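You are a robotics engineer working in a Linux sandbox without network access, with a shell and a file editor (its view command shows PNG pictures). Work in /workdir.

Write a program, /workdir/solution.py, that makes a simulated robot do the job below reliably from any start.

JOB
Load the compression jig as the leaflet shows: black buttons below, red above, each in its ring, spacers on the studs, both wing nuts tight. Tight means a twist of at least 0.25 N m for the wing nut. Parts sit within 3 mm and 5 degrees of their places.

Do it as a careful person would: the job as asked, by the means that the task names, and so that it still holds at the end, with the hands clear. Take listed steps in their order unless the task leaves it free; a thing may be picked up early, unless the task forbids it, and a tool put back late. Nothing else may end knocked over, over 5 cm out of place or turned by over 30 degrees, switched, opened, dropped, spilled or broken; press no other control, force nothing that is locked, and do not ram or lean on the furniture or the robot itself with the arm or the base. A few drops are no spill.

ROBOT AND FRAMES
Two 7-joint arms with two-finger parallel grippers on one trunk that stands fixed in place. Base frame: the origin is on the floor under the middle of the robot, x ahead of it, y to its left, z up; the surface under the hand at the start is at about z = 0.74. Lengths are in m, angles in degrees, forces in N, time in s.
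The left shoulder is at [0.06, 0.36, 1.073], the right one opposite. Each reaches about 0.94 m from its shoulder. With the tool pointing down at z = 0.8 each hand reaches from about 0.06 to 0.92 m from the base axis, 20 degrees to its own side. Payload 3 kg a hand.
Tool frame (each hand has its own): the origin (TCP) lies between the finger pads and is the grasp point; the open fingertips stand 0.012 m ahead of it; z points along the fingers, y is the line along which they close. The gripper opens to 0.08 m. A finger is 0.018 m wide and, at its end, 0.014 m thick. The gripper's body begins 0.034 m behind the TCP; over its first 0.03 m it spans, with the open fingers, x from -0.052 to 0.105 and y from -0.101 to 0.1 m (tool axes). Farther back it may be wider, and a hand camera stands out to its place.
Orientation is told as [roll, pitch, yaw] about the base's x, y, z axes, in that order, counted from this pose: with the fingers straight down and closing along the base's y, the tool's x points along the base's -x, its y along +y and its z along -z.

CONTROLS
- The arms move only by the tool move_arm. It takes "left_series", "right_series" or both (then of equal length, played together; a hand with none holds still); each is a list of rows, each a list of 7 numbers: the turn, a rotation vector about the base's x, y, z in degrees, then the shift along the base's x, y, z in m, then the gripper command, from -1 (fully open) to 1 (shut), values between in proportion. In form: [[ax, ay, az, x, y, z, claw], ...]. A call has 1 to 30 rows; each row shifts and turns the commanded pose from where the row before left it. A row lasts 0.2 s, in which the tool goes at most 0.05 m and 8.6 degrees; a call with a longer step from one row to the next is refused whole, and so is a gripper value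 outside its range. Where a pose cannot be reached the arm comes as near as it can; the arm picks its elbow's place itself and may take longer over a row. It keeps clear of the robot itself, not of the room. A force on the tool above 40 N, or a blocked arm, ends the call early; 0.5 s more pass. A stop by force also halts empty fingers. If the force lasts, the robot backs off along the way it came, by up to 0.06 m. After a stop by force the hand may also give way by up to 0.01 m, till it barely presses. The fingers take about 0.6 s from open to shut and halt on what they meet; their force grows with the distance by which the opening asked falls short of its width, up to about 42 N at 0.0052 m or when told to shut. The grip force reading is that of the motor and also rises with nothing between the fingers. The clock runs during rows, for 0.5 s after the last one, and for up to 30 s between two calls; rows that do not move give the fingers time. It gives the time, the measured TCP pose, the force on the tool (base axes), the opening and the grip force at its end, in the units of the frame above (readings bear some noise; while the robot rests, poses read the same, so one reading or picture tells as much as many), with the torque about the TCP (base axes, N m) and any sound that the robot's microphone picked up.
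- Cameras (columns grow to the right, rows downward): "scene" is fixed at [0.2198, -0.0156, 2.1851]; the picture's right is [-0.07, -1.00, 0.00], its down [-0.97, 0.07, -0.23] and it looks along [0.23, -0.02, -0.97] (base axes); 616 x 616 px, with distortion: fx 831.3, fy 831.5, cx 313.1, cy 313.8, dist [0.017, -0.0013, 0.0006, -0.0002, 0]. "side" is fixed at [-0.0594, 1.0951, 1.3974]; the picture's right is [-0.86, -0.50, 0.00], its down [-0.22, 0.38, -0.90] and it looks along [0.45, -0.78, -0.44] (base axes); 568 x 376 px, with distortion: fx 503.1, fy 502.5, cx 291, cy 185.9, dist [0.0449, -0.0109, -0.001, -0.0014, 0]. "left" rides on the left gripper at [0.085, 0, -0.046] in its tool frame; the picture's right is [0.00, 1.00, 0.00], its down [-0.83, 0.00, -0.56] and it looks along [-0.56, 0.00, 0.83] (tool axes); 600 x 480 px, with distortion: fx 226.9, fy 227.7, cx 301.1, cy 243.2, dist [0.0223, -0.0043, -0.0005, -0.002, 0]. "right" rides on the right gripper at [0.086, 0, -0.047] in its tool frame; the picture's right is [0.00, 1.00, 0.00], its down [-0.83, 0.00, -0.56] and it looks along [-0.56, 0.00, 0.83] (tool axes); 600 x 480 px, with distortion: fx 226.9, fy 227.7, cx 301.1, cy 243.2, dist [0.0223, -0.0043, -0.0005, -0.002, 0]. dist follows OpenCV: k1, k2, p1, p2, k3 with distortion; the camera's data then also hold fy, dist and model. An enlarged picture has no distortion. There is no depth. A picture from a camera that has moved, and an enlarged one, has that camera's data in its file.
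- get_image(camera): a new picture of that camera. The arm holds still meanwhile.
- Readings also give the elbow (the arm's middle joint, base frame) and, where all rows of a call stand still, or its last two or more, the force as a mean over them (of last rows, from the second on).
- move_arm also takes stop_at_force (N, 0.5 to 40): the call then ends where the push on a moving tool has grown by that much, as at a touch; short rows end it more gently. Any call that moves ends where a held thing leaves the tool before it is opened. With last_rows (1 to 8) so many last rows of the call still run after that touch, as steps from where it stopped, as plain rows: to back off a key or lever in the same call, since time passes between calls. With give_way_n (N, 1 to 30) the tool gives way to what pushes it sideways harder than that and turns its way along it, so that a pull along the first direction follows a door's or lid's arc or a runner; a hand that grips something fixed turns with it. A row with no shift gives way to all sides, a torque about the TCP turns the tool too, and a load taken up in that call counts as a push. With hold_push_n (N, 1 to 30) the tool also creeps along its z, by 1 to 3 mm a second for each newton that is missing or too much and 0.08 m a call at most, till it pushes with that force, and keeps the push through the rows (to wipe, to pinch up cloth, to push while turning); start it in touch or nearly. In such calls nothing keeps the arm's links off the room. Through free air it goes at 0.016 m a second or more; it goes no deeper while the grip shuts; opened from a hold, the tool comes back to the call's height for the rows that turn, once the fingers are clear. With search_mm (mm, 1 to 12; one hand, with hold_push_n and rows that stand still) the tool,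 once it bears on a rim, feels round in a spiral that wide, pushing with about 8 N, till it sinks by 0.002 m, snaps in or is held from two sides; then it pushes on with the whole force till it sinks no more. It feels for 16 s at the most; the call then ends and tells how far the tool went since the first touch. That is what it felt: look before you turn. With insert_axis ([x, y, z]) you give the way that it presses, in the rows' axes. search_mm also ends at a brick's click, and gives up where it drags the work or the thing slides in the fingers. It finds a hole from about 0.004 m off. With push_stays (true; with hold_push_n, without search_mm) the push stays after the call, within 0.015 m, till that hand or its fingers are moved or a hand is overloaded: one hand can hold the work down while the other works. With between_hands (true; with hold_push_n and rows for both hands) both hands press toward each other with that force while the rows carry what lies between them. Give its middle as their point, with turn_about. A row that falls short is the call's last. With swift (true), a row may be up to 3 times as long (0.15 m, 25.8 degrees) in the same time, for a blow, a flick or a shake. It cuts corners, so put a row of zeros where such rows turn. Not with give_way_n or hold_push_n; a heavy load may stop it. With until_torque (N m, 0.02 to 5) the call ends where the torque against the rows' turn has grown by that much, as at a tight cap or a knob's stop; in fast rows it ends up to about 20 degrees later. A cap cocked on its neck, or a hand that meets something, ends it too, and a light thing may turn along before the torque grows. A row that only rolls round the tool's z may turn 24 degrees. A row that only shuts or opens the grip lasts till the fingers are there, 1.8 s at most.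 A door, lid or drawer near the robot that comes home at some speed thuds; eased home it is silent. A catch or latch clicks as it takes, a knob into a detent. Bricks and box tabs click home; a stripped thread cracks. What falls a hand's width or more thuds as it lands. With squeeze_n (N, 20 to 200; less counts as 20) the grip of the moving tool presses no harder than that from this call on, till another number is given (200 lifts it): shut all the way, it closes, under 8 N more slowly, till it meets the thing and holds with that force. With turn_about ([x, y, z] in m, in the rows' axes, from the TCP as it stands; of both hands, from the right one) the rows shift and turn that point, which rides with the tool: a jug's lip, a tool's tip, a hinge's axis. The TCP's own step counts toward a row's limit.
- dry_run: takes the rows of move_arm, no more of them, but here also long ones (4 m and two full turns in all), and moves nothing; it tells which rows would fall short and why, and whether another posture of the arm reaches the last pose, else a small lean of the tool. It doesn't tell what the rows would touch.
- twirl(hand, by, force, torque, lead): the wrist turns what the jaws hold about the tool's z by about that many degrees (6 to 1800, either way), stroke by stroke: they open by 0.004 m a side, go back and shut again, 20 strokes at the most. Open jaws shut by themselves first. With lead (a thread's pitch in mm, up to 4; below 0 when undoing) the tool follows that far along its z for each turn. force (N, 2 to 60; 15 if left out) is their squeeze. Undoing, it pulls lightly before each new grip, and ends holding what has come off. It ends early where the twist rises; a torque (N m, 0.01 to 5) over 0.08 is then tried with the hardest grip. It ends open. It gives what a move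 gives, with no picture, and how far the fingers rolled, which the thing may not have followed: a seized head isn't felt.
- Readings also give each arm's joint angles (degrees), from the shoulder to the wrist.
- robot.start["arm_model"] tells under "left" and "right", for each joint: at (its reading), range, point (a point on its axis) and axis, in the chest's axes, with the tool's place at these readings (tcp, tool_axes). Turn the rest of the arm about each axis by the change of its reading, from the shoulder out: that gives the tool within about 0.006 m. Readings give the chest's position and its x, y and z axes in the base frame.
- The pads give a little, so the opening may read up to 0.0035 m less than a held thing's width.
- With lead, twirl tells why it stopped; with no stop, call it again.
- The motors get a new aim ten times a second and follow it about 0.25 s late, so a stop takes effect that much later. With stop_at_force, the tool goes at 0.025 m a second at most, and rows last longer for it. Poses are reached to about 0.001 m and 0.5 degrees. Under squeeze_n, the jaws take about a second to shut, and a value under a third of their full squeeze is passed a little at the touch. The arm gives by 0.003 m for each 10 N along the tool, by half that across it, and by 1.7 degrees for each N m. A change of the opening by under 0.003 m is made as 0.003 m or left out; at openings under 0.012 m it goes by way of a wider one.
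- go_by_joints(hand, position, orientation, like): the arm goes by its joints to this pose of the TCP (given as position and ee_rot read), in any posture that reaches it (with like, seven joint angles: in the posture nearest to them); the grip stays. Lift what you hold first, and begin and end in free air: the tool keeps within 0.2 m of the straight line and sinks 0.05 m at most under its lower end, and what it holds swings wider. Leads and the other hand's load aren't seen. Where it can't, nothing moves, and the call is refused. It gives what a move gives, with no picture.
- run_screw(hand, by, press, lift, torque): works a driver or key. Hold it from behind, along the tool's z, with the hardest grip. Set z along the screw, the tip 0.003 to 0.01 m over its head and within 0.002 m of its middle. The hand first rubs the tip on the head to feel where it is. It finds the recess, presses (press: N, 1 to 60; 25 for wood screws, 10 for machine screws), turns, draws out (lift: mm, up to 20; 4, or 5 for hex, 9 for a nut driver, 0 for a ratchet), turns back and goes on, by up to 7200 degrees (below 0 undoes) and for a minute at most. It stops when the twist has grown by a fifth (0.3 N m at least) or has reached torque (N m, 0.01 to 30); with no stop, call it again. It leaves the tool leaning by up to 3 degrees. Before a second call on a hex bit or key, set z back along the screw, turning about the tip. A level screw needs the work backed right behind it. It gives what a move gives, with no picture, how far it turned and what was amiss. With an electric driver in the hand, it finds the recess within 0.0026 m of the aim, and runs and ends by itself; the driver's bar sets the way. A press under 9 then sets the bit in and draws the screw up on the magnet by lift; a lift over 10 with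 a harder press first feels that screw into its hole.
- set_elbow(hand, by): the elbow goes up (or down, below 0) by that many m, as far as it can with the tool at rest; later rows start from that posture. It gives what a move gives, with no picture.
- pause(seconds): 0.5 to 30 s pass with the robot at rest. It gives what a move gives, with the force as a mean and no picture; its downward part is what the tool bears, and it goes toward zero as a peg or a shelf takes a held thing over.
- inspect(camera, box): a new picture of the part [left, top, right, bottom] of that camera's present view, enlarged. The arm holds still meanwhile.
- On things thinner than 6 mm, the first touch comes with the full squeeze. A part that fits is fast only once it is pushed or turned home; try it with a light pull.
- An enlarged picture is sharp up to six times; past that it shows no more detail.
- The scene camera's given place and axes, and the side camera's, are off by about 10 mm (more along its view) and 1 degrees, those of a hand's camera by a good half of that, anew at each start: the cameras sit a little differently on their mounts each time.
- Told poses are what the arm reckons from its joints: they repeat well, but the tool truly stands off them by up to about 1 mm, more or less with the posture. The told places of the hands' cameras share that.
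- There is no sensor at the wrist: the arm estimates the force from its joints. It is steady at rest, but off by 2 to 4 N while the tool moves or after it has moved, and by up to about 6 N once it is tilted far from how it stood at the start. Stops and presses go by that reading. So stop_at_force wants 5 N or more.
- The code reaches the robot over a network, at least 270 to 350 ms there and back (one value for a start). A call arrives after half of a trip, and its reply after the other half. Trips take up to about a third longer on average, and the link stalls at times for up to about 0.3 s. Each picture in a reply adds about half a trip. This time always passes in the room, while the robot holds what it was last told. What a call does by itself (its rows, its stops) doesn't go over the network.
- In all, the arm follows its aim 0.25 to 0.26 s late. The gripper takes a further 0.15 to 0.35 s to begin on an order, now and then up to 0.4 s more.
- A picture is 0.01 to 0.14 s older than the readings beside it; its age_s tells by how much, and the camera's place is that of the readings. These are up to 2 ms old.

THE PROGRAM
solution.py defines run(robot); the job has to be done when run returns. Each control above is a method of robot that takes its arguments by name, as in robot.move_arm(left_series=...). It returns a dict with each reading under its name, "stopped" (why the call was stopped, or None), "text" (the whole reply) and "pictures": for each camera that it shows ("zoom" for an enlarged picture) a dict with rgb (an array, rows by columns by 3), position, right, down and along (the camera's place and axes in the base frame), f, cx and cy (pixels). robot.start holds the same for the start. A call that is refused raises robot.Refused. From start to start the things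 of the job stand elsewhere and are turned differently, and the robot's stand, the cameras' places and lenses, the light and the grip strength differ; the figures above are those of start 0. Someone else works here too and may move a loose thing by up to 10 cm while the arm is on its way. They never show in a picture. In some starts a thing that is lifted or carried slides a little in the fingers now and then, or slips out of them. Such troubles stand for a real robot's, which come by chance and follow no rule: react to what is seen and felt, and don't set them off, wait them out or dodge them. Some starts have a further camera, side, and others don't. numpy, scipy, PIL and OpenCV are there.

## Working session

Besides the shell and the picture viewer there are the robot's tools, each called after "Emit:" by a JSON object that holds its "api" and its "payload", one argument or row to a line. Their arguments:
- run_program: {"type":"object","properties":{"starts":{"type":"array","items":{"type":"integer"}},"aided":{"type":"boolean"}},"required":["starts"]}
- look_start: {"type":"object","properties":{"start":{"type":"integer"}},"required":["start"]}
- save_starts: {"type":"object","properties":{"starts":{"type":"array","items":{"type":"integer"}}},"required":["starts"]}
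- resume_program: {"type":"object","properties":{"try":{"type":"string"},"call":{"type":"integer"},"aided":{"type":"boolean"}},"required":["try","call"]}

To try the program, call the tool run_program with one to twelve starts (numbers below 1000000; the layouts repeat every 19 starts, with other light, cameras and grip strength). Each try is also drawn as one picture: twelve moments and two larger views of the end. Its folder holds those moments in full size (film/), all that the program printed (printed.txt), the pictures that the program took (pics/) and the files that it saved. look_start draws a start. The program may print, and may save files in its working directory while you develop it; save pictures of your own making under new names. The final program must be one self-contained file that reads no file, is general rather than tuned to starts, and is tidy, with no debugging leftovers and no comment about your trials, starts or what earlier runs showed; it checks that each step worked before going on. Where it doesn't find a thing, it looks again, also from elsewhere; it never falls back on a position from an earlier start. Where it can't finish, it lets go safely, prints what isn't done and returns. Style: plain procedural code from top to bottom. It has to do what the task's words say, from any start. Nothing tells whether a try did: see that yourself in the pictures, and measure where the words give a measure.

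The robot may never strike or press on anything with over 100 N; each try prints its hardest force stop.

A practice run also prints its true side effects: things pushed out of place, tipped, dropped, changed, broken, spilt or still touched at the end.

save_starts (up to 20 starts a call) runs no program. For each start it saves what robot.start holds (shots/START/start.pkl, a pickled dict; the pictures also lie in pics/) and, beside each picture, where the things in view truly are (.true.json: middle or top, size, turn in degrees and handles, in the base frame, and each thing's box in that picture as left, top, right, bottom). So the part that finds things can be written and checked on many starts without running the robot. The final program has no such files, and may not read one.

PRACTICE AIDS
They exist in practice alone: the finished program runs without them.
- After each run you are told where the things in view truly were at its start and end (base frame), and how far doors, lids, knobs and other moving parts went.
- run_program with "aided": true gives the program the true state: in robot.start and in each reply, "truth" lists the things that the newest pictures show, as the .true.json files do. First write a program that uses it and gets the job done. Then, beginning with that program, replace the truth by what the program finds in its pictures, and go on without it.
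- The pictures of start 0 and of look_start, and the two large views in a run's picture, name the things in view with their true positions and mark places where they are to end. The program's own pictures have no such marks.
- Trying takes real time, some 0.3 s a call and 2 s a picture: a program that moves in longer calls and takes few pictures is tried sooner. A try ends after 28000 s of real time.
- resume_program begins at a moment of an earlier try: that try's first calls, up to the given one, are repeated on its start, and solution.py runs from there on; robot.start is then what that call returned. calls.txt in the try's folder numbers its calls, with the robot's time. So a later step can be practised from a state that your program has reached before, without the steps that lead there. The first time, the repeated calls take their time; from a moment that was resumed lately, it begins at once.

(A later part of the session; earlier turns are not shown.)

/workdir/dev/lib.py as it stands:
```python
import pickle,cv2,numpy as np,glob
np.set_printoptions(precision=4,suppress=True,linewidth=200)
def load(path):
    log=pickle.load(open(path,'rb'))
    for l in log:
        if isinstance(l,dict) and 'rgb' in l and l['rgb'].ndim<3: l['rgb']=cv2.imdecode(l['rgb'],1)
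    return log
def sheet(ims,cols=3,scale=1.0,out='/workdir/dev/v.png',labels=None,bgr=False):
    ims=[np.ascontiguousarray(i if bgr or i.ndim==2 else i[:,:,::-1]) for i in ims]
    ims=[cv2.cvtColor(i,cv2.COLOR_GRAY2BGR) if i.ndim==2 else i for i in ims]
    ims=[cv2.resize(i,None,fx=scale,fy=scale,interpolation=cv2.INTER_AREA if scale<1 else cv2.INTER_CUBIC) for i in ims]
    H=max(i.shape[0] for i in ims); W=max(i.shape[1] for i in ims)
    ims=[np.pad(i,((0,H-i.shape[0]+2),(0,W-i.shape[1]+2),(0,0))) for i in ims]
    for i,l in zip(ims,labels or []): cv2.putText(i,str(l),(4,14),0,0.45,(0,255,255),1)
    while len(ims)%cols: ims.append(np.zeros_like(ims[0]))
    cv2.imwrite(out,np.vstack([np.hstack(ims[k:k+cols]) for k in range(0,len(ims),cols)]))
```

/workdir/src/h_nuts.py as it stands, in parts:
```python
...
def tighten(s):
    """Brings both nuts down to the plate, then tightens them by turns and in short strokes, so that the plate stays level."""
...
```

View /workdir/runs/038_start101/film.png

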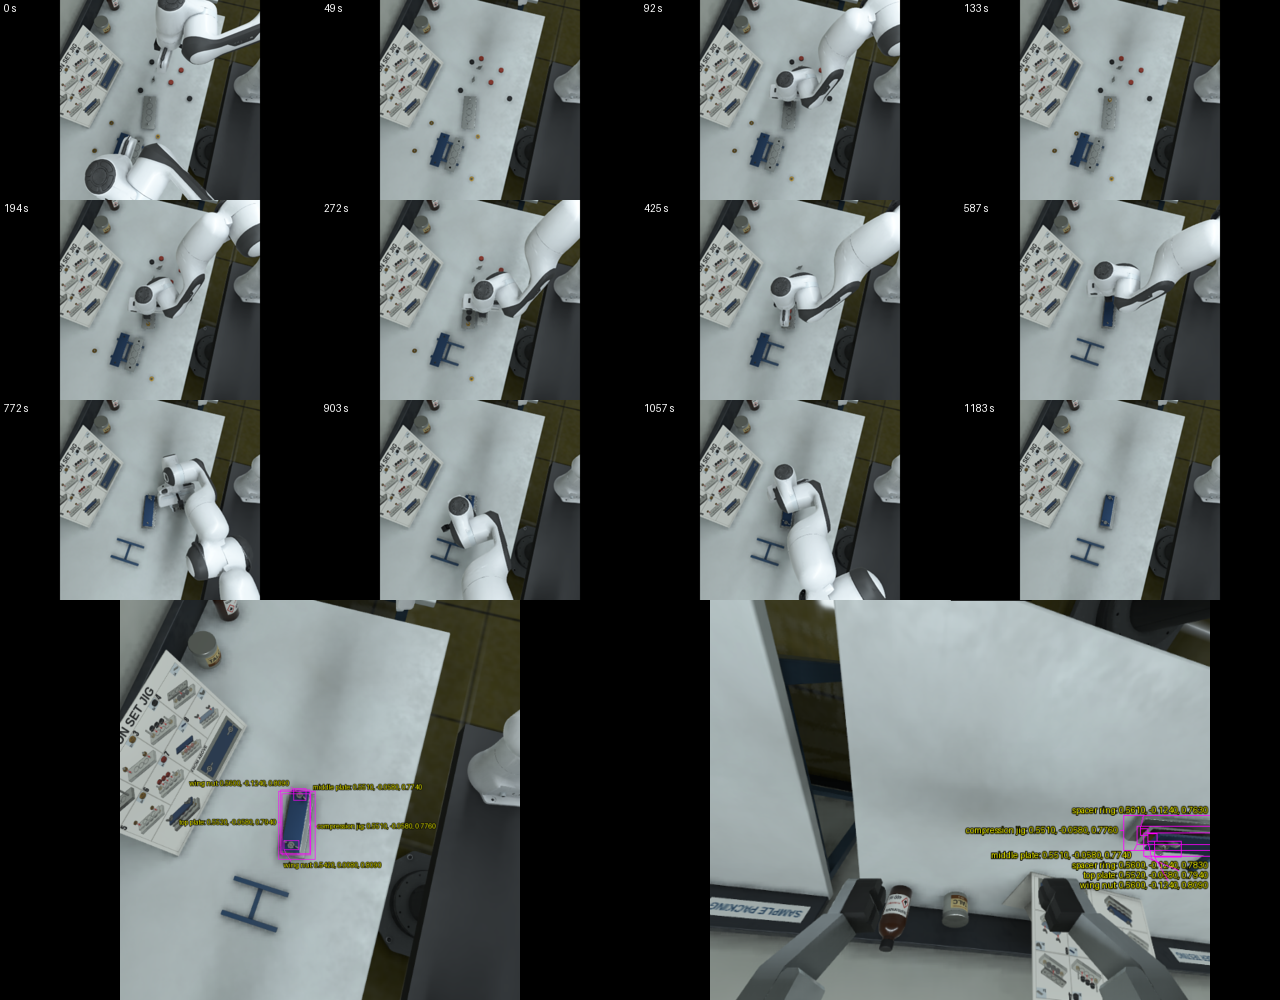

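```bash
cd /workdir && cat > dev/endcheck.py <<'E'
# lines: start  jig x y yaw | then x y z of the 14 parts in the reply's order (mm)
import sys,numpy as np
K='sp sp bk bk bk mid sp sp rd rd rd top nut nut'.split()
for line in sys.stdin:
    v=[float(x) for x in line.replace('|',' ').split()]
    if not v: continue
    st,j,yaw,P=int(v[0]),np.array(v[1:3]),np.radians(v[3]),np.array(v[4:]).reshape(14,3)
    R=np.array([[np.cos(yaw),-np.sin(yaw)],[np.sin(yaw),np.cos(yaw)]]); out=[];used=set()
    for k,p in zip(K,P):
        q=np.r_[(p[:2]-j)@R,p[2]]
        opts={'sp':[(x,0,z) for x in(-66.5,66.5) for z in(762.7,782.7)],'bk':[(x,0,764) for x in(-35,0,35)],'rd':[(x,0,784) for x in(-35,0,35)],'mid':[(0,0,774)],'top':[(0,0,794)],'nut':[(x,0,808.7) for x in(-66.5,66.5)]}[k]
        o=min(opts,key=lambda o:np.linalg.norm(q-o)); used.add((k,o)); out.append(np.linalg.norm(q-o))
    print(st,'seats',len(used),'worst %.1f (%s)'%(max(out),K[int(np.argmax(out))]),' '.join('%.1f'%x for x in out))
E
python3 dev/endcheck.py <<'E'
100 561 10 -82| 570 -56 783 570 -56 763 562 9 764 557 45 764 565 -24 764 560 10 774 552 76 783 553 77 763 561 9 784 556 45 784 565 -27 784 560 9 795 552 76 809 570 -56 809
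101 551 -58 -82| 542 8 763 561 -124 763 551 -58 764 546 -23 764 555 -91 764 551 -58 774 542 8 783 560 -124 783 557 -93 784 552 -59 784 549 -22 784 552 -58 794 542 8 809 560 -124 809
102 655 -129 -135| 702 -83 783 608 -177 763 680 -105 764 656 -129 764 630 -153 764 655 -129 774 702 -82 763 608 -177 783 680 -103 784 655 -130 784 631 -154 784 655 -130 794 607 -177 809 702 -82 809
103 680 68 -56| 644 124 763 718 12 763 701 38 764 661 98 764 681 68 764 680 68 774 644 123 783 717 12 783 681 68 784 661 99 784 700 40 784 681 68 794 717 12 809 643 124 809
104 445 -285 -32| 502 -320 763 388 -250 783 414 -267 764 445 -285 764 474 -304 764 445 -285 774 388 -250 763 501 -319 783 415 -267 784 446 -286 784 475 -303 784 445 -285 794 502 -320 809 388 -250 809
105 530 14 7| 465 6 763 465 6 783 565 19 764 496 10 764 531 14 764 530 14 774 597 23 783 597 23 763 566 18 784 497 10 784 530 14 784 531 14 794 464 6 809 597 23 809
106 542 -199 58| 506 -256 763 577 -143 783 560 -170 764 543 -199 764 523 -229 764 543 -199 774 577 -143 763 506 -256 783 560 -169 784 541 -200 784 523 -229 784 542 -199 794 577 -143 809 506 -256 809
107 545 -124 34| 600 -86 763 490 -162 782 574 -104 764 544 -123 764 516 -144 764 545 -125 774 599 -87 783 490 -162 763 516 -145 784 545 -126 784 573 -105 784 545 -125 794 600 -87 809 489 -162 809
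108 397 98 165| 333 115 783 462 82 763 364 108 764 398 98 764 431 89 764 398 99 774 333 116 763 462 81 783 399 98 784 433 89 784 365 108 784 398 98 794 333 116 809 462 81 809
109 608 -181 -179| 541 -182 783 541 -181 763 572 -182 764 606 -182 764 643 -181 764 607 -181 774 674 -179 763 675 -180 783 643 -181 784 574 -182 784 608 -182 784 607 -181 794 675 -179 809 541 -182 809
E
cp solution.py dev/final_038.py; for s in 100 101 107 108 109; do tail -1 runs/038_start$s/calls.txt; done
```

```text
100 seats 14 worst 2.5 (rd) 0.4 0.4 1.4 0.9 1.1 1.0 0.4 1.7 1.0 0.4 2.5 1.7 0.4 0.4
101 seats 14 worst 3.2 (rd) 0.4 0.8 0.0 0.4 1.9 0.0 0.4 0.4 1.2 1.4 3.2 1.0 0.4 0.4
102 seats 14 worst 1.4 (nut) 1.1 1.0 0.8 1.0 0.8 0.0 0.3 1.0 1.3 1.0 0.8 1.0 1.4 0.3
103 seats 14 worst 2.1 (rd) 1.5 1.2 1.7 1.1 1.0 0.0 1.2 0.9 1.0 2.1 1.1 1.0 0.9 0.9
104 seats 14 worst 1.4 (bk) 0.7 0.7 1.4 0.0 0.8 0.0 0.7 1.3 0.6 1.4 0.6 0.0 0.7 0.7
105 seats 14 worst 1.8 (rd) 1.1 1.1 0.8 0.8 1.0 0.0 1.4 1.4 1.3 1.8 0.0 1.0 0.3 1.4
106 seats 14 worst 1.4 (rd) 1.0 0.6 0.9 1.0 0.6 1.0 0.6 1.0 0.6 1.4 0.6 0.0 0.6 1.0
107 seats 14 worst 2.0 (rd) 0.9 1.1 0.4 1.4 0.4 1.0 1.2 0.9 1.4 2.0 1.2 1.0 0.4 1.2
108 seats 14 worst 2.2 (rd) 0.4 1.5 1.2 1.0 0.2 1.4 0.9 0.8 2.0 2.2 2.0 1.0 0.9 0.8
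109 seats 14 worst 2.2 (bk) 0.6 1.3 1.1 2.2 0.6 1.0 1.0 0.6 0.6 1.1 1.0 1.0 1.0 0.6
488 1015.3 s move_arm
569 1183.3 s move_arm
506 1022.5 s move_arm
491 965.5 s move_arm
502 1023.6 s set_elbow
```

```bash
cd /workdir && cat > dev/measure.py <<'E'
import numpy as np
def run(robot):
    T = {}
    for cam in ('scene', 'left', 'right'):
        for t in robot.get_image(camera=cam).get('truth') or []:
            T[tuple(t['centre'])] = t
    J = [t for t in T.values() if t['name'] == 'compression jig'][0]
    a = np.radians(J['yaw']); R = np.array([[np.cos(a), -np.sin(a)], [np.sin(a), np.cos(a)]])
    print('jig', J['centre'], J['yaw'])
    for t in T.values():
        q = (np.array(t['centre'][:2]) - J['centre'][:2]) @ R * 1e3
        if np.abs(q).max() < 90 and t is not J:
            x = min((-66.5, -35, 0, 35, 66.5), key=lambda x: abs(x - q[0]))
            print(t['name'][:6], x, 'off %.1f %.1f z %.1f tilt %s' % (q[0] - x, q[1], t['centre'][2] * 1e3, t.get('tilt')))
E
cp dev/measure.py solution.py
```

```text
(no output)
```

Emit:
{"api": "resume_program", "payload": {
  "try": "038_start101",
  "call": 569,
  "aided": true
}}

```text
start 101: the program ran to its end; ended at 1185 s after 3 calls; force stops 0; side effects: none; picture: runs/039_start101/film.png
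truly, at the start (base frame, m): compression jig middle [0.547, -0.058, 0.776], turned -77.0 degrees; spacer ring middle [0.726, 0.055, 0.745], turned 59.0 degrees; spacer ring middle [0.464, 0.053, 0.745], turned -180.0 degrees; rubber button middle [0.633, -0.167, 0.746], turned 6.0 degrees; rubber button middle [0.624, -0.355, 0.746], turned -89.0 degrees; rubber button middle [0.354, -0.198, 0.746], turned -15.0 degrees; middle plate middle [0.552, 0.173, 0.758], turned -91.0 degrees; spacer ring middle [0.434, 0.261, 0.745], turned 40.0 degrees; spacer ring middle [0.759, 0.216, 0.745], turned 26.0 degrees; rubber button middle [0.444, -0.352, 0.746], turned -73.0 degrees; rubber button middle [0.481, -0.262, 0.746], turned -82.0 degrees; rubber button middle [0.577, -0.392, 0.746], turned 180.0 degrees; top plate middle [0.632, 0.172, 0.758], turned -91.0 degrees; wing nut middle [0.57, -0.331, 0.75], turned -137.0 degrees; wing nut middle [0.582, -0.249, 0.75], turned 91.0 degrees; plate rest middle [0.592, 0.172, 0.747], turned -91.0 degrees
truly, at the end (base frame, m): compression jig middle [0.551, -0.058, 0.776], turned -82.0 degrees; spacer ring middle [0.542, 0.008, 0.763], turned 153.0 degrees; spacer ring middle [0.561, -0.124, 0.763], turned 172.0 degrees; rubber button middle [0.551, -0.058, 0.764], turned -31.0 degrees; rubber button middle [0.546, -0.023, 0.764], turned -6.0 degrees; rubber button middle [0.555, -0.091, 0.764], turned 8.0 degrees; middle plate middle [0.551, -0.058, 0.774], turned -83.0 degrees; spacer ring middle [0.542, 0.008, 0.783], turned 25.0 degrees; spacer ring middle [0.56, -0.124, 0.783], turned -12.0 degrees; rubber button middle [0.557, -0.093, 0.784], turned -21.0 degrees; rubber button middle [0.552, -0.059, 0.784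], turned -59.0 degrees; rubber button middle [0.549, -0.022, 0.784], turned -144.0 degrees; top plate middle [0.552, -0.058, 0.794], turned -82.0 degrees; wing nut middle [0.542, 0.008, 0.809], turned 171.0 degrees; wing nut middle [0.56, -0.124, 0.809], turned 155.0 degrees
jig [0.551, -0.058, 0.776] -82.0
spacer -66.5 off -0.1 0.3 z 763.0 tilt 0
spacer 66.5 off 0.2 0.7 z 763.0 tilt 0
rubber 0 off 0.0 0.0 z 764.0 tilt 0
rubber -35 off -0.4 -0.1 z 764.0 tilt 0
rubber 35 off -1.8 -0.6 z 764.0 tilt 0
middle 0 off 0.0 0.0 z 774.0 tilt 0
spacer -66.5 off -0.1 0.3 z 783.0 tilt 0
spacer 66.5 off 0.1 -0.3 z 783.0 tilt 0
rubber 35 off 0.5 1.1 z 784.0 tilt 0
rubber 0 off 1.1 0.9 z 784.0 tilt 0
rubber -35 off -0.9 3.0 z 784.0 tilt 0
top pl 0 off 0.1 1.0 z 794.0 tilt 0
wing n -66.5 off -0.1 0.3 z 809.0 tilt 0
wing n 66.5 off 0.1 -0.3 z 809.0 tilt 0
```

```bash
cd /workdir && cp dev/final_038.py solution.py && ls runs/038_start101/pics | wc -l && ls runs/038_start101/pics | grep png | tr '\n' ' ' | cut -c1-2500; echo; f=$(ls runs/038_start101/pics/*.json | tail -1); cat $f | head -c 900; cat dev/env.py
```

```text
282
000_left.png 000_right.png 000_scene.png 000_side.png 003_right.png 006_right.png 008_right.png 012_left.png 015_left.png 017_left.png 020_zoom.png 022_zoom.png 025_zoom.png 027_zoom.png 031_zoom.png 034_zoom.png 036_zoom.png 040_zoom.png 043_zoom.png 049_zoom.png 050_zoom.png 059_zoom.png 061_zoom.png 070_zoom.png 073_zoom.png 076_right.png 078_right.png 080_right.png 084_left.png 086_left.png 089_left.png 093_zoom.png 099_zoom.png 100_zoom.png 107_zoom.png 110_zoom.png 115_zoom.png 116_zoom.png 120_zoom.png 126_zoom.png 128_zoom.png 134_zoom.png 135_zoom.png 138_zoom.png 144_zoom.png 146_zoom.png 152_zoom.png 153_zoom.png 156_zoom.png 162_zoom.png 164_zoom.png 169_zoom.png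 170_zoom.png 177_zoom.png 181_zoom.png 186_zoom.png 187_zoom.png 194_zoom.png 196_zoom.png 202_zoom.png 203_zoom.png 210_zoom.png 212_zoom.png 217_zoom.png 218_zoom.png 221_zoom.png 226_zoom.png 229_zoom.png 235_zoom.png 236_zoom.png 239_zoom.png 244_zoom.png 247_zoom.png 252_zoom.png 253_zoom.png 256_zoom.png 262_zoom.png 264_zoom.png 269_zoom.png 270_zoom.png 277_zoom.png 279_zoom.png 284_zoom.png 285_zoom.png 293_zoom.png 302_zoom.png 310_zoom.png 319_zoom.png 327_zoom.png 336_zoom.png 345_zoom.png 347_zoom.png 355_right.png 357_right.png 359_right.png 364_left.png 366_left.png 368_left.png 371_zoom.png 373_zoom.png 375_zoom.png 387_zoom.png 389_zoom.png 399_right.png 401_right.png 403_right.png 407_left.png 409_left.png 411_left.png 413_zoom.png 416_zoom.png 418_zoom.png 430_zoom.png 435_zoom.png 436_zoom.png 444_zoom.png 452_zoom.png 460_zoom.png 469_zoom.png 477_zoom.png 485_zoom.png 488_zoom.png 496_zoom.png 498_zoom.png 499_zoom.png 500_zoom.png 502_zoom.png 511_zoom.png 519_zoom.png 527_zoom.png 536_zoom.png 544_zoom.png 552_zoom.png 560_zoom.png 569_zoom.png 577_zoom.png 585_zoom.png 594_zoom.png 602_zoom.png 610_zoom.png 618_zoom.png 

{"position": [0.4563, 0.0097, 0.913], "right": [0.0467, 0.9989, -0.0003], "down": [0.8272, -0.0385, 0.5606], "along": [0.56, -0.0264, -0.828], "f": 462.9, "cx": 471.8, "cy": 268.5, "age_s": 0.043}import sys,glob; sys.path.insert(0,'/workdir/dev')
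from lib import *
for f in sorted(glob.glob('/workdir/src/[a-y]_*.py')): exec(compile(open(f).read(),f,'exec'))
stance_of=reading
KIND={'compression jig':'jig','spacer ring':'spacer','rubber button':'black','middle plate':'middle','top plate':'top','wing nut':'nut'}
def state(start):
    st=pickle.load(open(f'/workdir/shots/{start%19}/start.pkl','rb'))
    s=SimpleNamespace(now=st,told_mount={},mount_error={h:np.zeros(6) for h in HANDS},shoulder={h:np.array([0.06,0.36*SIDE[h],1.073]) for h in HANDS})
    for h in HANDS:
        p,R=tool_pose(stance_of(s,h)); c=st['pictures'][h]; A=np.array([c['right'],c['down'],c['along']]).T; U,_,V=np.linalg.svd(A)
        s.told_mount[h]=((c['position']-p)@R,R.T@U@V)
    return s
def view_of(s,l):
    s.now=l['read']; return as_view(s,l['hand'],l)
def true_pose(t):
    return upright(t['centre'][0],t['centre'][1],t['foot_top_z'][0],t['yaw'])
def draw(view,kind,pose,screens=[],scale=2,crop=None,im=None):
    pts,n,pa=seen_edges(view,SHAPES[kind] if isinstance(kind,str) else kind,pose,screens); uv=project(view,spot(pose,pts))
    if im is None: im=cv2.resize(np.clip(view.rgb*170/np.percentile(view.rgb,80),0,255).astype('u1'),None,fx=scale,fy=scale,interpolation=cv2.INTER_CUBIC)
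    for q in uv: cv2.circle(im,tuple(int(x) for x in np.round((q+0.5)*scale-0.5)),1,(0,255,0),-1)
    if crop:
        c=((project(view,spot(pose,[0,0,0.008]))+0.5)*scale).astype(int); c=np.clip(c,crop,np.array(im.shape[1::-1])-crop)
        im=im[c[1]-crop:c[1]+crop,c[0]-crop:c[0]+crop]
    return im
def replay(run):
    """state + function giving view n of a debug log"""
    st=int(run.split('start')[-1])%19
    s=set_up(SimpleNamespace(start=pickle.load(open(f'/workdir/shots/{st}/start.pkl','rb'))))
    L=load(f'/workdir/runs/{run}/log.pkl')
    for l in L[:2]:
        s.now=l['read']; s.told_mount[l['hand']]=chained(inverse(tool_pose(stance_of(s,l['hand']))),told_camera(l)); s.lens[l['hand']]=as_view(s,l['hand'],l)
    last={l['hand']:l['mount'] for l in L}
    def view(n,final=True):
        l=L[n]; s.now=l['read']; s.stance={h:reading(s,h) for h in HANDS}; s.mount_error[l['hand']]=last[l['hand']] if final else l['mount']; s.jig=l['jig']
        for x,f in zip(s.seats,l['filled']): x.filled=f
        s.loose=[loose_part(k,p) for k,p in l['loose']]
        return as_view(s,l['hand'],l)
    return s,L,view
def P(t):
    a=[float(x) for x in t.replace('|',' ').strip('<>').split()]
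    return np.array(a[:3])/1e3,Rotation.from_euler('xyz',a[3:],degrees=True).as_matrix()
def draw_hand(v,s,im,scale):
    tool=tool_pose(stance_of(s,v.hand))
    for lo,hi in hand_boxes(s.now[v.hand+'_width'])[5:]:
        C=np.array(list(product(*zip(lo,hi)))); uv=project(v,spot(tool,C))*scale
        for i in range(8):
            for j in range(i):
                if (C[i]!=C[j]).sum()==1: cv2.line(im,tuple(uv[i].astype(int).tolist()),tuple(uv[j].astype(int).tolist()),(255,0,255),1)
    return im
```

```bash
cd /workdir && python3 - <<'E'
import cv2,numpy as np
ns=[221,226,239,244,256,262,270,277]
ims=[]
for n in ns:
    im=cv2.imread('runs/038_start101/pics/%03d_zoom.png'%n); im=cv2.resize(im,(600,480)); im=np.clip(im*(170/np.percentile(im,80)),0,255).astype('u1'); cv2.putText(im,str(n),(5,25),0,0.8,(0,0,255),2); ims.append(im)
cv2.imwrite('dev/m.png',np.vstack([np.hstack(ims[i:i+2]) for i in (2,4)]))
cv2.imwrite('dev/m2.png',np.vstack([np.hstack(ims[i:i+2]) for i in (0,6)]))
E
```

```text
(no output)
```

View /workdir/dev/m.png

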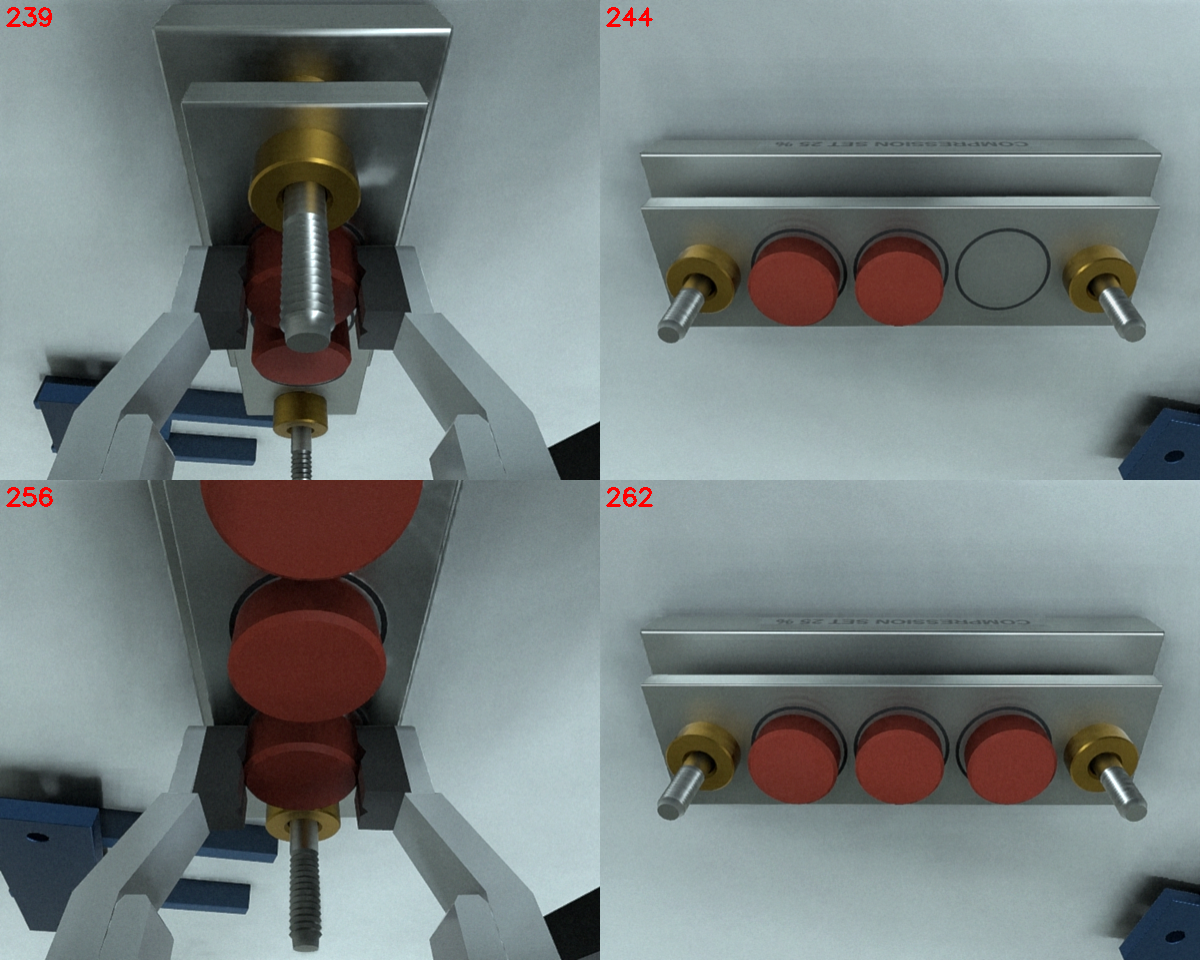

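```bash
cd /workdir && ls -d runs/03[0-7]* | tr '\n' ' '; cat > dev/drift.py <<'E'
import sys,glob,re,pickle,numpy as np
rows=[]
for d in sorted(x for r in sys.argv[1:] for x in glob.glob('/workdir/runs/%s_start*'%r)):
    try: L=pickle.load(open(d+'/log.pkl','rb')); T=open(d+'/log.txt').read()
    except Exception: continue
    if 'EVAL' not in T or not re.search(r'^tighten',T,flags=re.M): continue
    tops=[int(x) for x in re.findall(r'^bring +top.*@(\d+)',T,flags=re.M)]; nuts=[int(x) for x in re.findall(r'^bring +nut.*@(\d+)',T,flags=re.M)]
    if not tops or not nuts: continue
    c=[tops[0],nuts[0],int(re.search(r'^tighten.*@(\d+)',T,flags=re.M)[1]),10**6]
    out=[]
    for call in c:
        best=None
        for l in L:
            if l['call']<=call and l['truth']:
                J=[t for t in l['truth'] if t['name']=='compression jig']
                if not J: continue
                a=np.radians(J[0]['yaw']); R=np.array([[np.cos(a),-np.sin(a)],[np.sin(a),np.cos(a)]])
                B=[((np.array(t['centre'][:2])-J[0]['centre'][:2])@R*1e3) for t in l['truth'] if t['name'].startswith('rub') and abs(t['centre'][2]-0.784)<0.003]
                if len(B)==3: best=np.array(sorted(B,key=lambda q:q[0]))-[[-35,0],[0,0],[35,0]],l['call']
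        out.append(best)
    if any(o is None for o in out): continue
    rows.append([o[0] for o in out])
    print(d[-11:],' | '.join('%d '%o[1]+' '.join('%.1f,%.1f'%tuple(q) for q in o[0]) for o in out))
rows=np.array(rows); print(rows.shape); print('rms x,y per stage',np.sqrt((rows**2).mean((0,2))).round(2).tolist()); print('max',np.linalg.norm(rows,axis=3).max((0,2)).round(1))
print('rms change',np.sqrt((np.diff(rows,axis=1)**2).mean((0,2))).round(2).tolist())
E
python3 dev/drift.py 030 031 032 033 037 | tail -30
```

```text
runs/030_start1 runs/030_start10 runs/030_start16 runs/030_start17 runs/030_start18 runs/030_start6 runs/030_start7 runs/030_start9 runs/031_start0 runs/031_start17 runs/031_start2 runs/031_start22 runs/031_start23 runs/031_start27 runs/031_start30 runs/031_start5 runs/032_start10 runs/032_start11 runs/032_start3 runs/032_start4 runs/033_start10 runs/033_start11 runs/033_start3 runs/033_start4 runs/034_start0 runs/034_start13 runs/034_start5 runs/034_start8 runs/035_start19 runs/035_start21 runs/035_start24 runs/035_start25 runs/035_start28 runs/035_start32 runs/036_start28 runs/037_start39 runs/037_start40 runs/037_start44 runs/037_start45 runs/037_start50 runs/037_start52 runs/037_start53 runs/037_start55 /030_start1 225 1.0,0.4 1.0,0.0 -0.0,0.6 | 240 1.0,0.4 1.0,0.0 -0.0,0.6 | 408 1.0,-0.2 1.0,0.0 0.0,0.2 | 510 1.0,-0.2 1.0,-1.0 0.0,0.2
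030_start10 202 1.6,-0.4 1.0,-0.1 1.3,-0.1 | 216 1.6,-0.4 0.9,-1.1 1.3,-0.1 | 375 1.5,-0.8 1.0,-0.2 1.3,-0.7 | 469 0.6,0.4 1.0,-0.2 0.4,-0.5
030_start16 255 -0.5,0.8 0.2,1.0 -0.3,0.4 | 271 -1.5,1.0 -0.8,1.2 -1.3,0.6 | 421 -1.5,1.0 -0.8,1.2 -1.3,0.6 | 499 -1.5,1.0 -0.8,1.2 -1.3,0.6
030_start18 216 -0.2,0.5 0.0,0.0 -1.0,0.2 | 231 0.1,-0.5 -1.0,-0.2 -1.0,0.2 | 390 -0.7,0.6 0.0,0.0 -0.8,1.0 | 478 -0.4,-0.4 -1.0,-0.3 -1.5,-0.2
/030_start7 210 0.3,0.1 -0.7,-0.7 0.3,0.6 | 225 0.3,0.1 -0.7,-0.7 0.3,0.6 | 353 0.3,0.1 -0.7,-0.7 0.3,0.6 | 471 0.3,-0.5 -0.7,-0.7 1.1,0.6
/030_start9 223 1.0,-0.6 0.0,0.0 1.2,0.6 | 237 1.0,-0.6 0.0,0.0 1.2,0.6 | 398 1.0,-1.1 0.5,-0.9 1.7,0.4 | 502 0.9,0.7 0.0,0.0 1.4,1.2
037_start39 299 -1.0,0.4 -1.0,-1.0 -0.0,0.6 | 314 -1.0,0.4 -1.0,-1.0 -0.0,0.6 | 491 -0.0,0.8 0.0,-1.0 1.0,-0.7 | 585 0.9,-0.4 0.1,-1.0 1.1,0.5
037_start40 227 0.0,-0.6 -1.0,-0.0 -1.0,-0.4 | 244 0.0,-0.6 -1.0,-0.0 -1.0,-0.4 | 413 0.0,-1.2 -1.0,-0.0 0.0,0.2 | 499 -0.0,-0.2 -1.0,-0.0 0.0,-0.8
037_start44 200 -0.9,0.1 0.0,0.0 -0.1,0.1 | 214 -0.9,0.1 0.0,0.0 0.2,1.1 | 367 -0.2,0.7 1.0,-0.3 -0.5,0.5 | 454 -0.2,0.7 0.3,1.0 -0.2,1.5
037_start45 209 -1.0,-1.3 0.0,0.0 1.1,-0.1 | 226 -1.0,-1.3 0.0,0.0 0.3,0.6 | 380 -1.1,-0.9 0.7,0.7 0.4,0.2 | 466 -0.4,-0.2 0.7,0.7 1.1,0.9
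037_start50 199 0.3,-0.3 1.4,0.1 0.5,-0.4 | 214 0.3,-0.3 1.4,0.1 0.5,-0.4 | 406 -0.4,-1.1 0.8,-0.7 0.5,-0.4 | 502 -0.5,0.4 0.7,0.8 0.5,-0.4
037_start52 223 -1.0,-0.7 0.0,1.0 -1.0,-0.2 | 237 -1.0,-0.7 0.0,1.0 -1.0,-0.2 | 426 -1.0,-0.0 -0.0,1.0 -1.0,0.0 | 528 -1.0,-0.6 -0.0,1.0 -1.0,-0.4
037_start53 199 0.0,0.0 -0.0,-1.0 0.0,-0.0 | 214 0.0,0.0 0.0,0.0 0.0,-0.0 | 395 -1.1,-0.5 -0.1,-1.0 0.1,-0.4 | 473 -1.1,0.5 0.0,0.0 0.1,0.6
037_start55 278 -0.3,1.3 0.9,0.4 -0.5,0.5 | 293 -0.3,1.3 0.9,0.4 -0.5,0.5 | 467 0.1,1.4 0.9,0.4 0.3,-0.1 | 558 -0.3,2.3 0.5,1.3 -0.1,0.8
(14, 4, 3, 2)
rms x,y per stage [[0.77, 0.56], [0.82, 0.62], [0.81, 0.7], [0.77, 0.77]]
max [1.7 1.8 1.8 2.3]
rms change [[0.33, 0.33], [0.53, 0.56], [0.41, 0.82]]
```

```bash
cd /workdir && python3 - <<'E'
import glob,os
calls=[l.split() for l in open('runs/038_start101/calls.txt')]
ic=[(int(c[0]),float(c[1])) for c in calls if c[3] in('inspect','get_image')]
pics=sorted(os.path.basename(p)[:-4] for p in glob.glob('runs/038_start101/pics/*.png') if not os.path.basename(p).startswith('000'))
print(len(ic),len(pics)); print(' '.join('%s=%d'%(p[:3]+p[4],c[0]) for p,c in zip(pics,ic) if int(p[:3])>=262))
E
python3 - <<'E'
import cv2,numpy as np
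ns=[277,345,347,371,387,413,430,435,444,496,498,618]
ims=[]
for n in ns:
    im=cv2.imread('/workdir/runs/038_start101/pics/%03d_zoom.png'%n); im=cv2.resize(im,(400,320),interpolation=cv2.INTER_AREA); im=np.clip(im*(170/np.percentile(im,80)),0,255).astype('u1'); cv2.putText(im,str(n),(5,25),0,0.8,(0,0,255),2); ims.append(im)
cv2.imwrite('/workdir/dev/m.png',np.vstack([np.hstack(ims[i:i+3]) for i in (0,3,6,9)]))
E
```

```text
137 137
262z=224 264z=226 269z=231 270z=232 277z=238 279z=240 284z=245 285z=246 293z=253 302z=261 310z=269 319z=277 327z=285 336z=293 345z=301 347z=303 355r=311 357r=313 359r=315 364l=319 366l=321 368l=323 371z=326 373z=328 375z=330 387z=341 389z=343 399r=352 401r=354 403r=356 407l=359 409l=361 411l=363 413z=365 416z=368 418z=370 430z=381 435z=386 436z=387 444z=394 452z=402 460z=410 469z=418 477z=426 485z=434 488z=436 496z=444 498z=446 499z=447 500z=448 502z=450 511z=458 519z=466 527z=474 536z=482 544z=490 552z=498 560z=506 569z=514 577z=522 585z=530 594z=538 602z=546 610z=554 618z=562
```

View /workdir/dev/m.png

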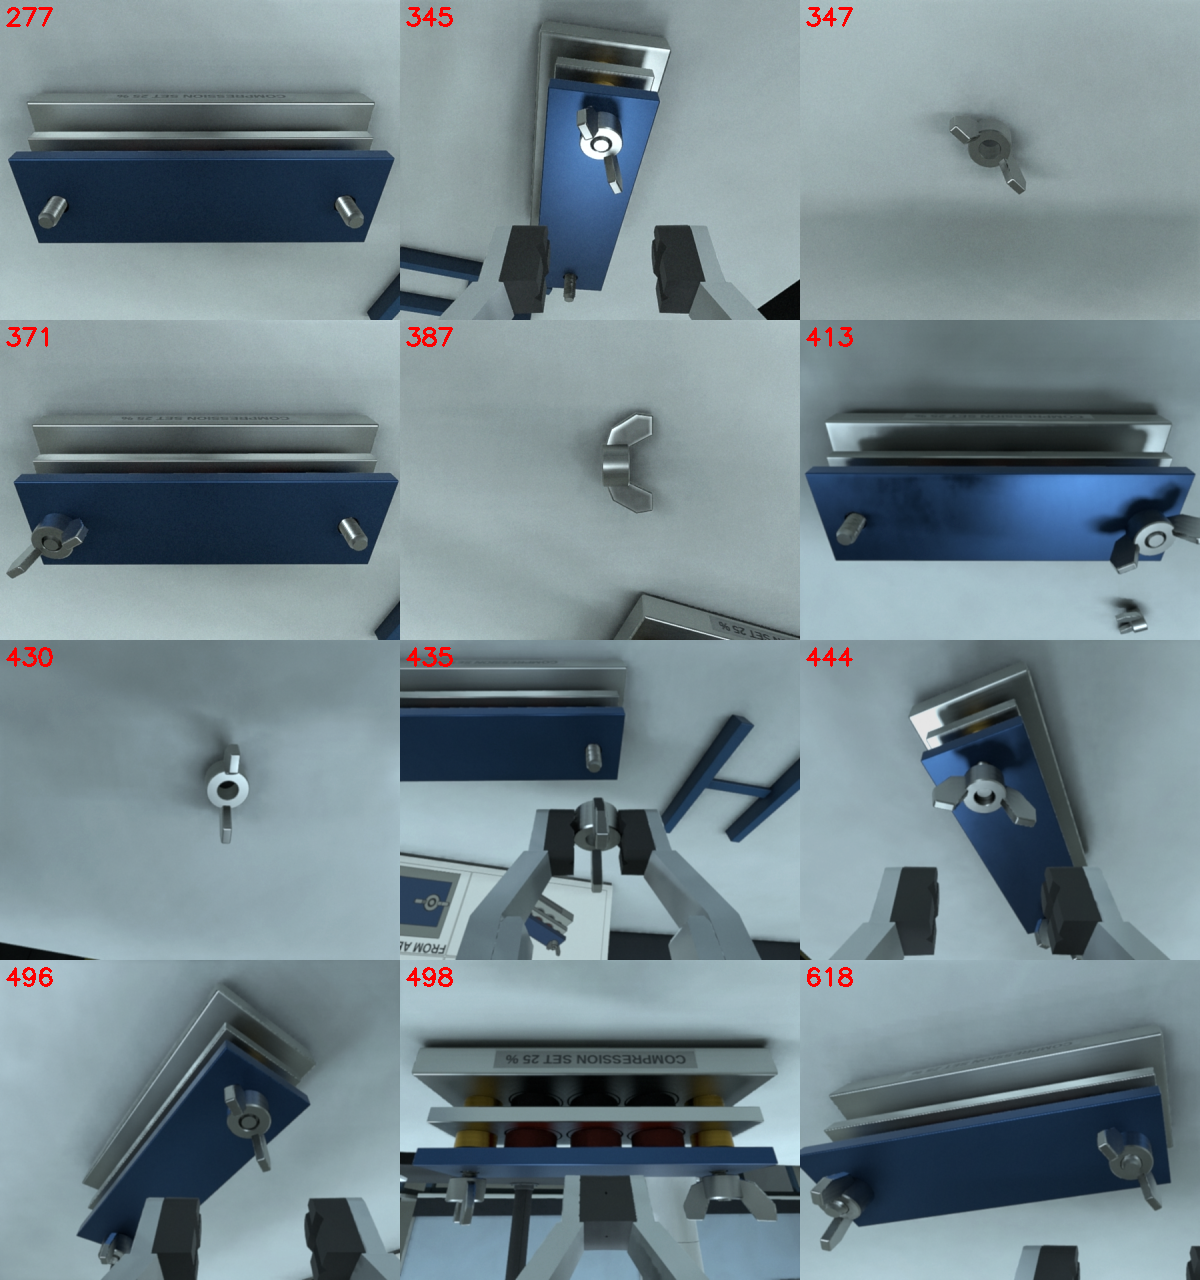

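```bash
cd /workdir && cat > dev/measure.py <<'E'
import numpy as np
def run(robot):
    T = {}
    for cam in ('scene', 'left', 'right'):
        for t in robot.get_image(camera=cam).get('truth') or []:
            T[tuple(t['centre'])] = t
    print([(t['name'][:3], t['centre'], t['yaw']) for t in T.values() if 'plate' in t['name'] or 'jig' in t['name']][:0])
E
cp dev/measure.py solution.py
```

```text
(no output)
```

Emit:
{"api": "resume_program", "payload": {
  "try": "038_start101",
  "call": 224,
  "aided": true
}}

```text
start 101: the program ran to its end; ended at 427 s after 3 calls; force stops 0; side effects: none; picture: runs/040_start101/film.png
truly, at the start (base frame, m): compression jig middle [0.547, -0.058, 0.776], turned -77.0 degrees; spacer ring middle [0.726, 0.055, 0.745], turned 59.0 degrees; spacer ring middle [0.464, 0.053, 0.745], turned -180.0 degrees; rubber button middle [0.633, -0.167, 0.746], turned 6.0 degrees; rubber button middle [0.624, -0.355, 0.746], turned -89.0 degrees; rubber button middle [0.354, -0.198, 0.746], turned -15.0 degrees; middle plate middle [0.552, 0.173, 0.758], turned -91.0 degrees; spacer ring middle [0.434, 0.261, 0.745], turned 40.0 degrees; spacer ring middle [0.759, 0.216, 0.745], turned 26.0 degrees; rubber button middle [0.444, -0.352, 0.746], turned -73.0 degrees; rubber button middle [0.481, -0.262, 0.746], turned -82.0 degrees; rubber button middle [0.577, -0.392, 0.746], turned 180.0 degrees; top plate middle [0.632, 0.172, 0.758], turned -91.0 degrees; wing nut middle [0.57, -0.331, 0.75], turned -137.0 degrees; wing nut middle [0.582, -0.249, 0.75], turned 91.0 degrees; plate rest middle [0.592, 0.172, 0.747], turned -91.0 degrees
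truly, at the end (base frame, m): compression jig middle [0.547, -0.058, 0.776], turned -77.0 degrees; spacer ring middle [0.531, 0.007, 0.763], turned 159.0 degrees; spacer ring middle [0.563, -0.123, 0.763], turned 178.0 degrees; rubber button middle [0.547, -0.058, 0.764], turned -25.0 degrees; rubber button middle [0.539, -0.024, 0.764], turned 0.0 degrees; rubber button middle [0.555, -0.091, 0.764], turned 14.0 degrees; middle plate middle [0.547, -0.058, 0.774], turned -77.0 degrees; spacer ring middle [0.532, 0.007, 0.783], turned 24.0 degrees; spacer ring middle [0.562, -0.123, 0.783], turned -5.0 degrees; rubber button middle [0.555, -0.093, 0.785], turned -15.0 degrees; rubber button middle [0.547, -0.059, 0.785], turned -53.0 degrees; rubber button middle [0.539, -0.023, 0.785], turned -136.0 degrees; top plate middle [0.632, 0.172, 0.758], turned -91.0 degrees; wing nut middle [0.57, -0.331, 0.75], turned -137.0 degrees; wing nut middle [0.582, -0.249, 0.75], turned 91.0 degrees; plate rest middle [0.592, 0.172, 0.747], turned -91.0 degrees
[]
```

Emit:
{"api": "resume_program", "payload": {
  "try": "038_start101",
  "call": 446,
  "aided": true
}}

```text
start 101: the program ran to its end; ended at 930 s after 3 calls; force stops 1, the hardest at 40 N; side effects: none; picture: runs/041_start101/film.png
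truly, at the start (base frame, m): compression jig middle [0.547, -0.058, 0.776], turned -77.0 degrees; spacer ring middle [0.726, 0.055, 0.745], turned 59.0 degrees; spacer ring middle [0.464, 0.053, 0.745], turned -180.0 degrees; rubber button middle [0.633, -0.167, 0.746], turned 6.0 degrees; rubber button middle [0.624, -0.355, 0.746], turned -89.0 degrees; rubber button middle [0.354, -0.198, 0.746], turned -15.0 degrees; middle plate middle [0.552, 0.173, 0.758], turned -91.0 degrees; spacer ring middle [0.434, 0.261, 0.745], turned 40.0 degrees; spacer ring middle [0.759, 0.216, 0.745], turned 26.0 degrees; rubber button middle [0.444, -0.352, 0.746], turned -73.0 degrees; rubber button middle [0.481, -0.262, 0.746], turned -82.0 degrees; rubber button middle [0.577, -0.392, 0.746], turned 180.0 degrees; top plate middle [0.632, 0.172, 0.758], turned -91.0 degrees; wing nut middle [0.57, -0.331, 0.75], turned -137.0 degrees; wing nut middle [0.582, -0.249, 0.75], turned 91.0 degrees; plate rest middle [0.592, 0.172, 0.747], turned -91.0 degrees
truly, at the end (base frame, m): compression jig middle [0.546, -0.059, 0.776], turned -78.0 degrees; spacer ring middle [0.531, 0.007, 0.763], turned 158.0 degrees; spacer ring middle [0.56, -0.124, 0.763], turned 177.0 degrees; rubber button middle [0.545, -0.059, 0.764], turned -27.0 degrees; rubber button middle [0.538, -0.024, 0.764], turned -2.0 degrees; rubber button middle [0.553, -0.092, 0.764], turned 12.0 degrees; middle plate middle [0.545, -0.059, 0.774], turned -78.0 degrees; spacer ring middle [0.532, 0.007, 0.783], turned 23.0 degrees; spacer ring middle [0.559, -0.124, 0.783], turned -5.0 degrees; rubber button middle [0.553, -0.093, 0.785], turned -17.0 degrees; rubber button middle [0.546, -0.059, 0.785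], turned -55.0 degrees; rubber button middle [0.538, -0.024, 0.785], turned -137.0 degrees; top plate middle [0.546, -0.058, 0.795], turned -78.0 degrees; wing nut middle [0.532, 0.007, 0.813], turned -148.0 degrees; wing nut middle [0.56, -0.124, 0.812], turned -48.0 degrees; plate rest middle [0.592, 0.172, 0.747], turned -91.0 degrees
[]
```

```bash
cd /workdir && cp dev/final_038.py solution.py
```

```text
(no output)
```

```bash
cd /workdir && cat > dev/drift2.py <<'E'
import sys,glob,re,pickle,numpy as np
for d in sorted(x for r in sys.argv[1:] for x in glob.glob('/workdir/runs/%s_start*'%r)):
    try: L=pickle.load(open(d+'/log.pkl','rb')); T=open(d+'/log.txt').read()
    except Exception: continue
    m=re.search(r'^tighten.*@(\d+)',T,flags=re.M)
    if not m: continue
    seq=[]
    for l in L:
        if l['call']>=int(m[1]) and l['truth']:
            J=[t for t in l['truth'] if t['name']=='compression jig']
            if not J: continue
            a=np.radians(J[0]['yaw']); R=np.array([[np.cos(a),-np.sin(a)],[np.sin(a),np.cos(a)]])
            B=[np.r_[(np.array(t['centre'][:2])-J[0]['centre'][:2])@R*1e3,t['centre'][2]>0.775] for t in l['truth'] if t['name'].startswith('rub')]
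            if len(B)==6: seq.append(np.array(sorted(B,key=lambda q:q[0]+1000*q[2]))[:,:2]-[[-35,0],[0,0],[35,0]]*2)
    if len(seq)<3: continue
    seq=np.array(seq); ch=seq[-1]-seq[0]
    print(d[-11:],len(seq),len(re.findall(r'^  stroke',T,flags=re.M)),'blk',' '.join('%.1f,%.1f'%tuple(q) for q in ch[:3]),'red',' '.join('%.1f,%.1f'%tuple(q) for q in ch[3:]),'max %.1f'%np.linalg.norm(ch,axis=1).max(), re.findall('EVAL worst (\S+)',T))
E
python3 dev/drift2.py '01?' '02?' '03?' 2>&1 | tail -50
```

```text
/workdir/dev/drift2.py:17: SyntaxWarning: invalid escape sequence '\S'
  print(d[-11:],len(seq),len(re.findall(r'^  stroke',T,flags=re.M)),'blk',' '.join('%.1f,%.1f'%tuple(q) for q in ch[:3]),'red',' '.join('%.1f,%.1f'%tuple(q) for q in ch[3:]),'max %.1f'%np.linalg.norm(ch,axis=1).max(), re.findall('EVAL worst (\S+)',T))
/016_start1 59 54 blk 2.0,4.9 -0.9,6.9 -2.4,-0.7 red 6.5,-1.2 -1.1,0.3 -6.3,1.0 max 7.0 []
/016_start3 95 69 blk 1.0,0.8 1.1,1.2 0.8,0.5 red -0.0,0.6 0.0,0.0 2.0,0.1 max 2.0 []
/025_start1 11 8 blk 0.0,0.0 0.0,0.0 0.0,0.0 red 0.0,0.0 0.0,-1.0 0.0,0.0 max 1.0 []
/026_start0 13 26 blk 0.0,0.0 0.0,0.0 1.0,-0.0 red 0.0,0.0 0.0,0.0 0.0,0.0 max 1.0 []
/026_start2 14 27 blk 1.0,-0.6 0.0,-0.0 1.0,-0.4 red 0.0,-0.6 0.0,0.0 1.0,-0.3 max 1.1 []
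/026_start5 12 25 blk -0.0,0.6 -0.0,0.0 0.1,0.4 red 0.0,0.6 -0.0,-0.0 0.0,-0.6 max 0.6 []
/026_start7 12 25 blk 0.0,0.0 0.0,0.0 0.0,0.0 red 0.0,0.0 0.0,0.0 0.0,1.4 max 1.4 []
/026_start8 13 26 blk -0.5,-0.3 0.0,0.0 -0.8,-0.1 red 2.6,4.8 -1.4,-0.3 -1.7,0.4 max 5.5 []
029_start10 13 26 blk -0.9,0.5 0.1,1.0 -1.0,0.7 red 0.1,0.4 -0.9,1.1 -1.0,0.7 max 1.4 ['1.5:']
029_start11 16 28 blk 0.8,-0.1 -0.0,0.0 -0.0,0.6 red 0.8,-0.1 0.8,0.5 0.8,1.1 max 1.4 ['2.0:']
029_start12 17 28 blk -0.1,0.8 -0.7,0.7 -0.7,1.3 red -0.8,0.1 -0.8,0.7 -0.0,0.6 max 1.5 ['1.7:']
029_start13 15 27 blk 1.0,-0.4 1.0,0.2 1.0,0.8 red 1.0,-0.4 1.0,0.2 0.0,0.6 max 1.3 ['1.6:']
029_start14 13 27 blk 0.0,1.0 0.0,1.0 -1.0,0.0 red 0.0,1.0 0.0,1.0 0.0,0.0 max 1.0 ['1.2:']
029_start15 13 27 blk 0.0,-0.6 -0.0,-0.0 -0.0,0.6 red -0.0,-0.6 -0.0,-1.0 -0.0,0.6 max 1.0 ['2.1:']
/029_start3 13 25 blk -1.0,0.2 -1.0,0.2 -1.0,0.2 red -1.0,0.2 0.0,0.0 -1.0,0.2 max 1.0 ['1.6:']
/029_start4 17 27 blk 0.0,0.6 1.0,1.0 0.0,0.4 red -0.0,-0.4 0.0,0.0 0.0,-0.6 max 1.4 ['1.9:']
/029_start6 15 27 blk -0.0,-0.6 0.0,0.0 0.7,-0.6 red 0.2,0.4 -0.0,0.0 0.7,-0.6 max 0.9 ['1.6:']
/029_start8 15 27 blk 0.0,0.0 -0.6,-0.8 0.2,-1.4 red 0.2,-1.4 0.0,0.0 0.0,0.0 max 1.4 ['1.9:']
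/029_start9 15 27 blk -0.5,-0.3 -0.5,0.9 -0.8,0.7 red -0.2,1.1 -0.5,0.9 -0.3,-0.1 max 1.1 ['2.2:']
/030_start1 17 29 blk 1.0,0.0 1.0,0.0 1.0,0.0 red 0.0,0.0 0.0,-1.0 0.0,0.0 max 1.0 ['1.6:']
030_start10 16 28 blk -0.8,1.1 -1.0,0.2 0.0,0.0 red -0.8,1.1 0.0,0.0 -1.0,0.2 max 1.4 ['1.5:']
030_start16 14 25 blk 0.0,0.0 0.2,1.0 0.0,0.0 red 0.0,0.0 0.0,0.0 0.0,0.0 max 1.0 ['1.9:']
030_start18 16 26 blk 0.0,0.0 -1.0,-0.3 -0.7,-1.2 red 0.3,-1.0 -1.0,-0.3 -0.7,-1.2 max 1.4 ['1.7:']
/030_start7 19 27 blk 0.0,-0.6 0.0,0.0 0.7,-0.1 red 0.0,-0.6 0.0,-0.0 0.7,-0.1 max 0.7 ['1.4:']
/030_start9 18 29 blk 0.4,1.0 -0.1,0.1 -0.2,0.6 red -0.1,1.9 -0.5,0.9 -0.3,0.7 max 1.9 ['2.2:']
037_start39 16 29 blk 0.0,-1.2 -0.0,0.0 0.0,1.3 red 1.0,-1.2 0.0,0.0 0.0,1.3 max 1.5 ['1.7:']
037_start40 15 28 blk -0.0,1.0 0.0,0.0 0.0,0.0 red -0.0,1.0 0.0,0.0 0.0,-1.0 max 1.0 ['1.6:']
037_start44 15 26 blk -0.0,0.0 0.0,0.0 0.3,1.0 red -0.0,0.0 -0.7,1.2 0.3,1.0 max 1.4 ['1.7:']
037_start45 15 26 blk 0.0,0.0 0.7,0.7 0.7,-0.7 red 0.7,0.7 0.0,0.0 0.7,0.7 max 1.0 ['1.7:']
037_start50 16 29 blk 0.7,0.8 0.7,0.8 0.0,0.0 red -0.1,1.4 -0.1,1.4 0.0,0.0 max 1.4 ['1.7:']
037_start52 17 29 blk -0.0,0.4 1.0,0.0 -0.0,0.6 red 0.0,-0.6 -0.0,-0.0 0.0,-0.4 max 1.0 ['1.6:']
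037_start53 14 26 blk 0.1,1.0 0.1,1.0 0.0,0.0 red 0.1,1.0 0.1,1.0 0.1,1.0 max 1.0 ['1.4:']
037_start55 17 27 blk -0.4,0.9 -0.4,0.9 -0.4,0.9 red -0.4,0.9 -0.4,0.9 -0.4,0.9 max 1.0 ['1.6:']
```

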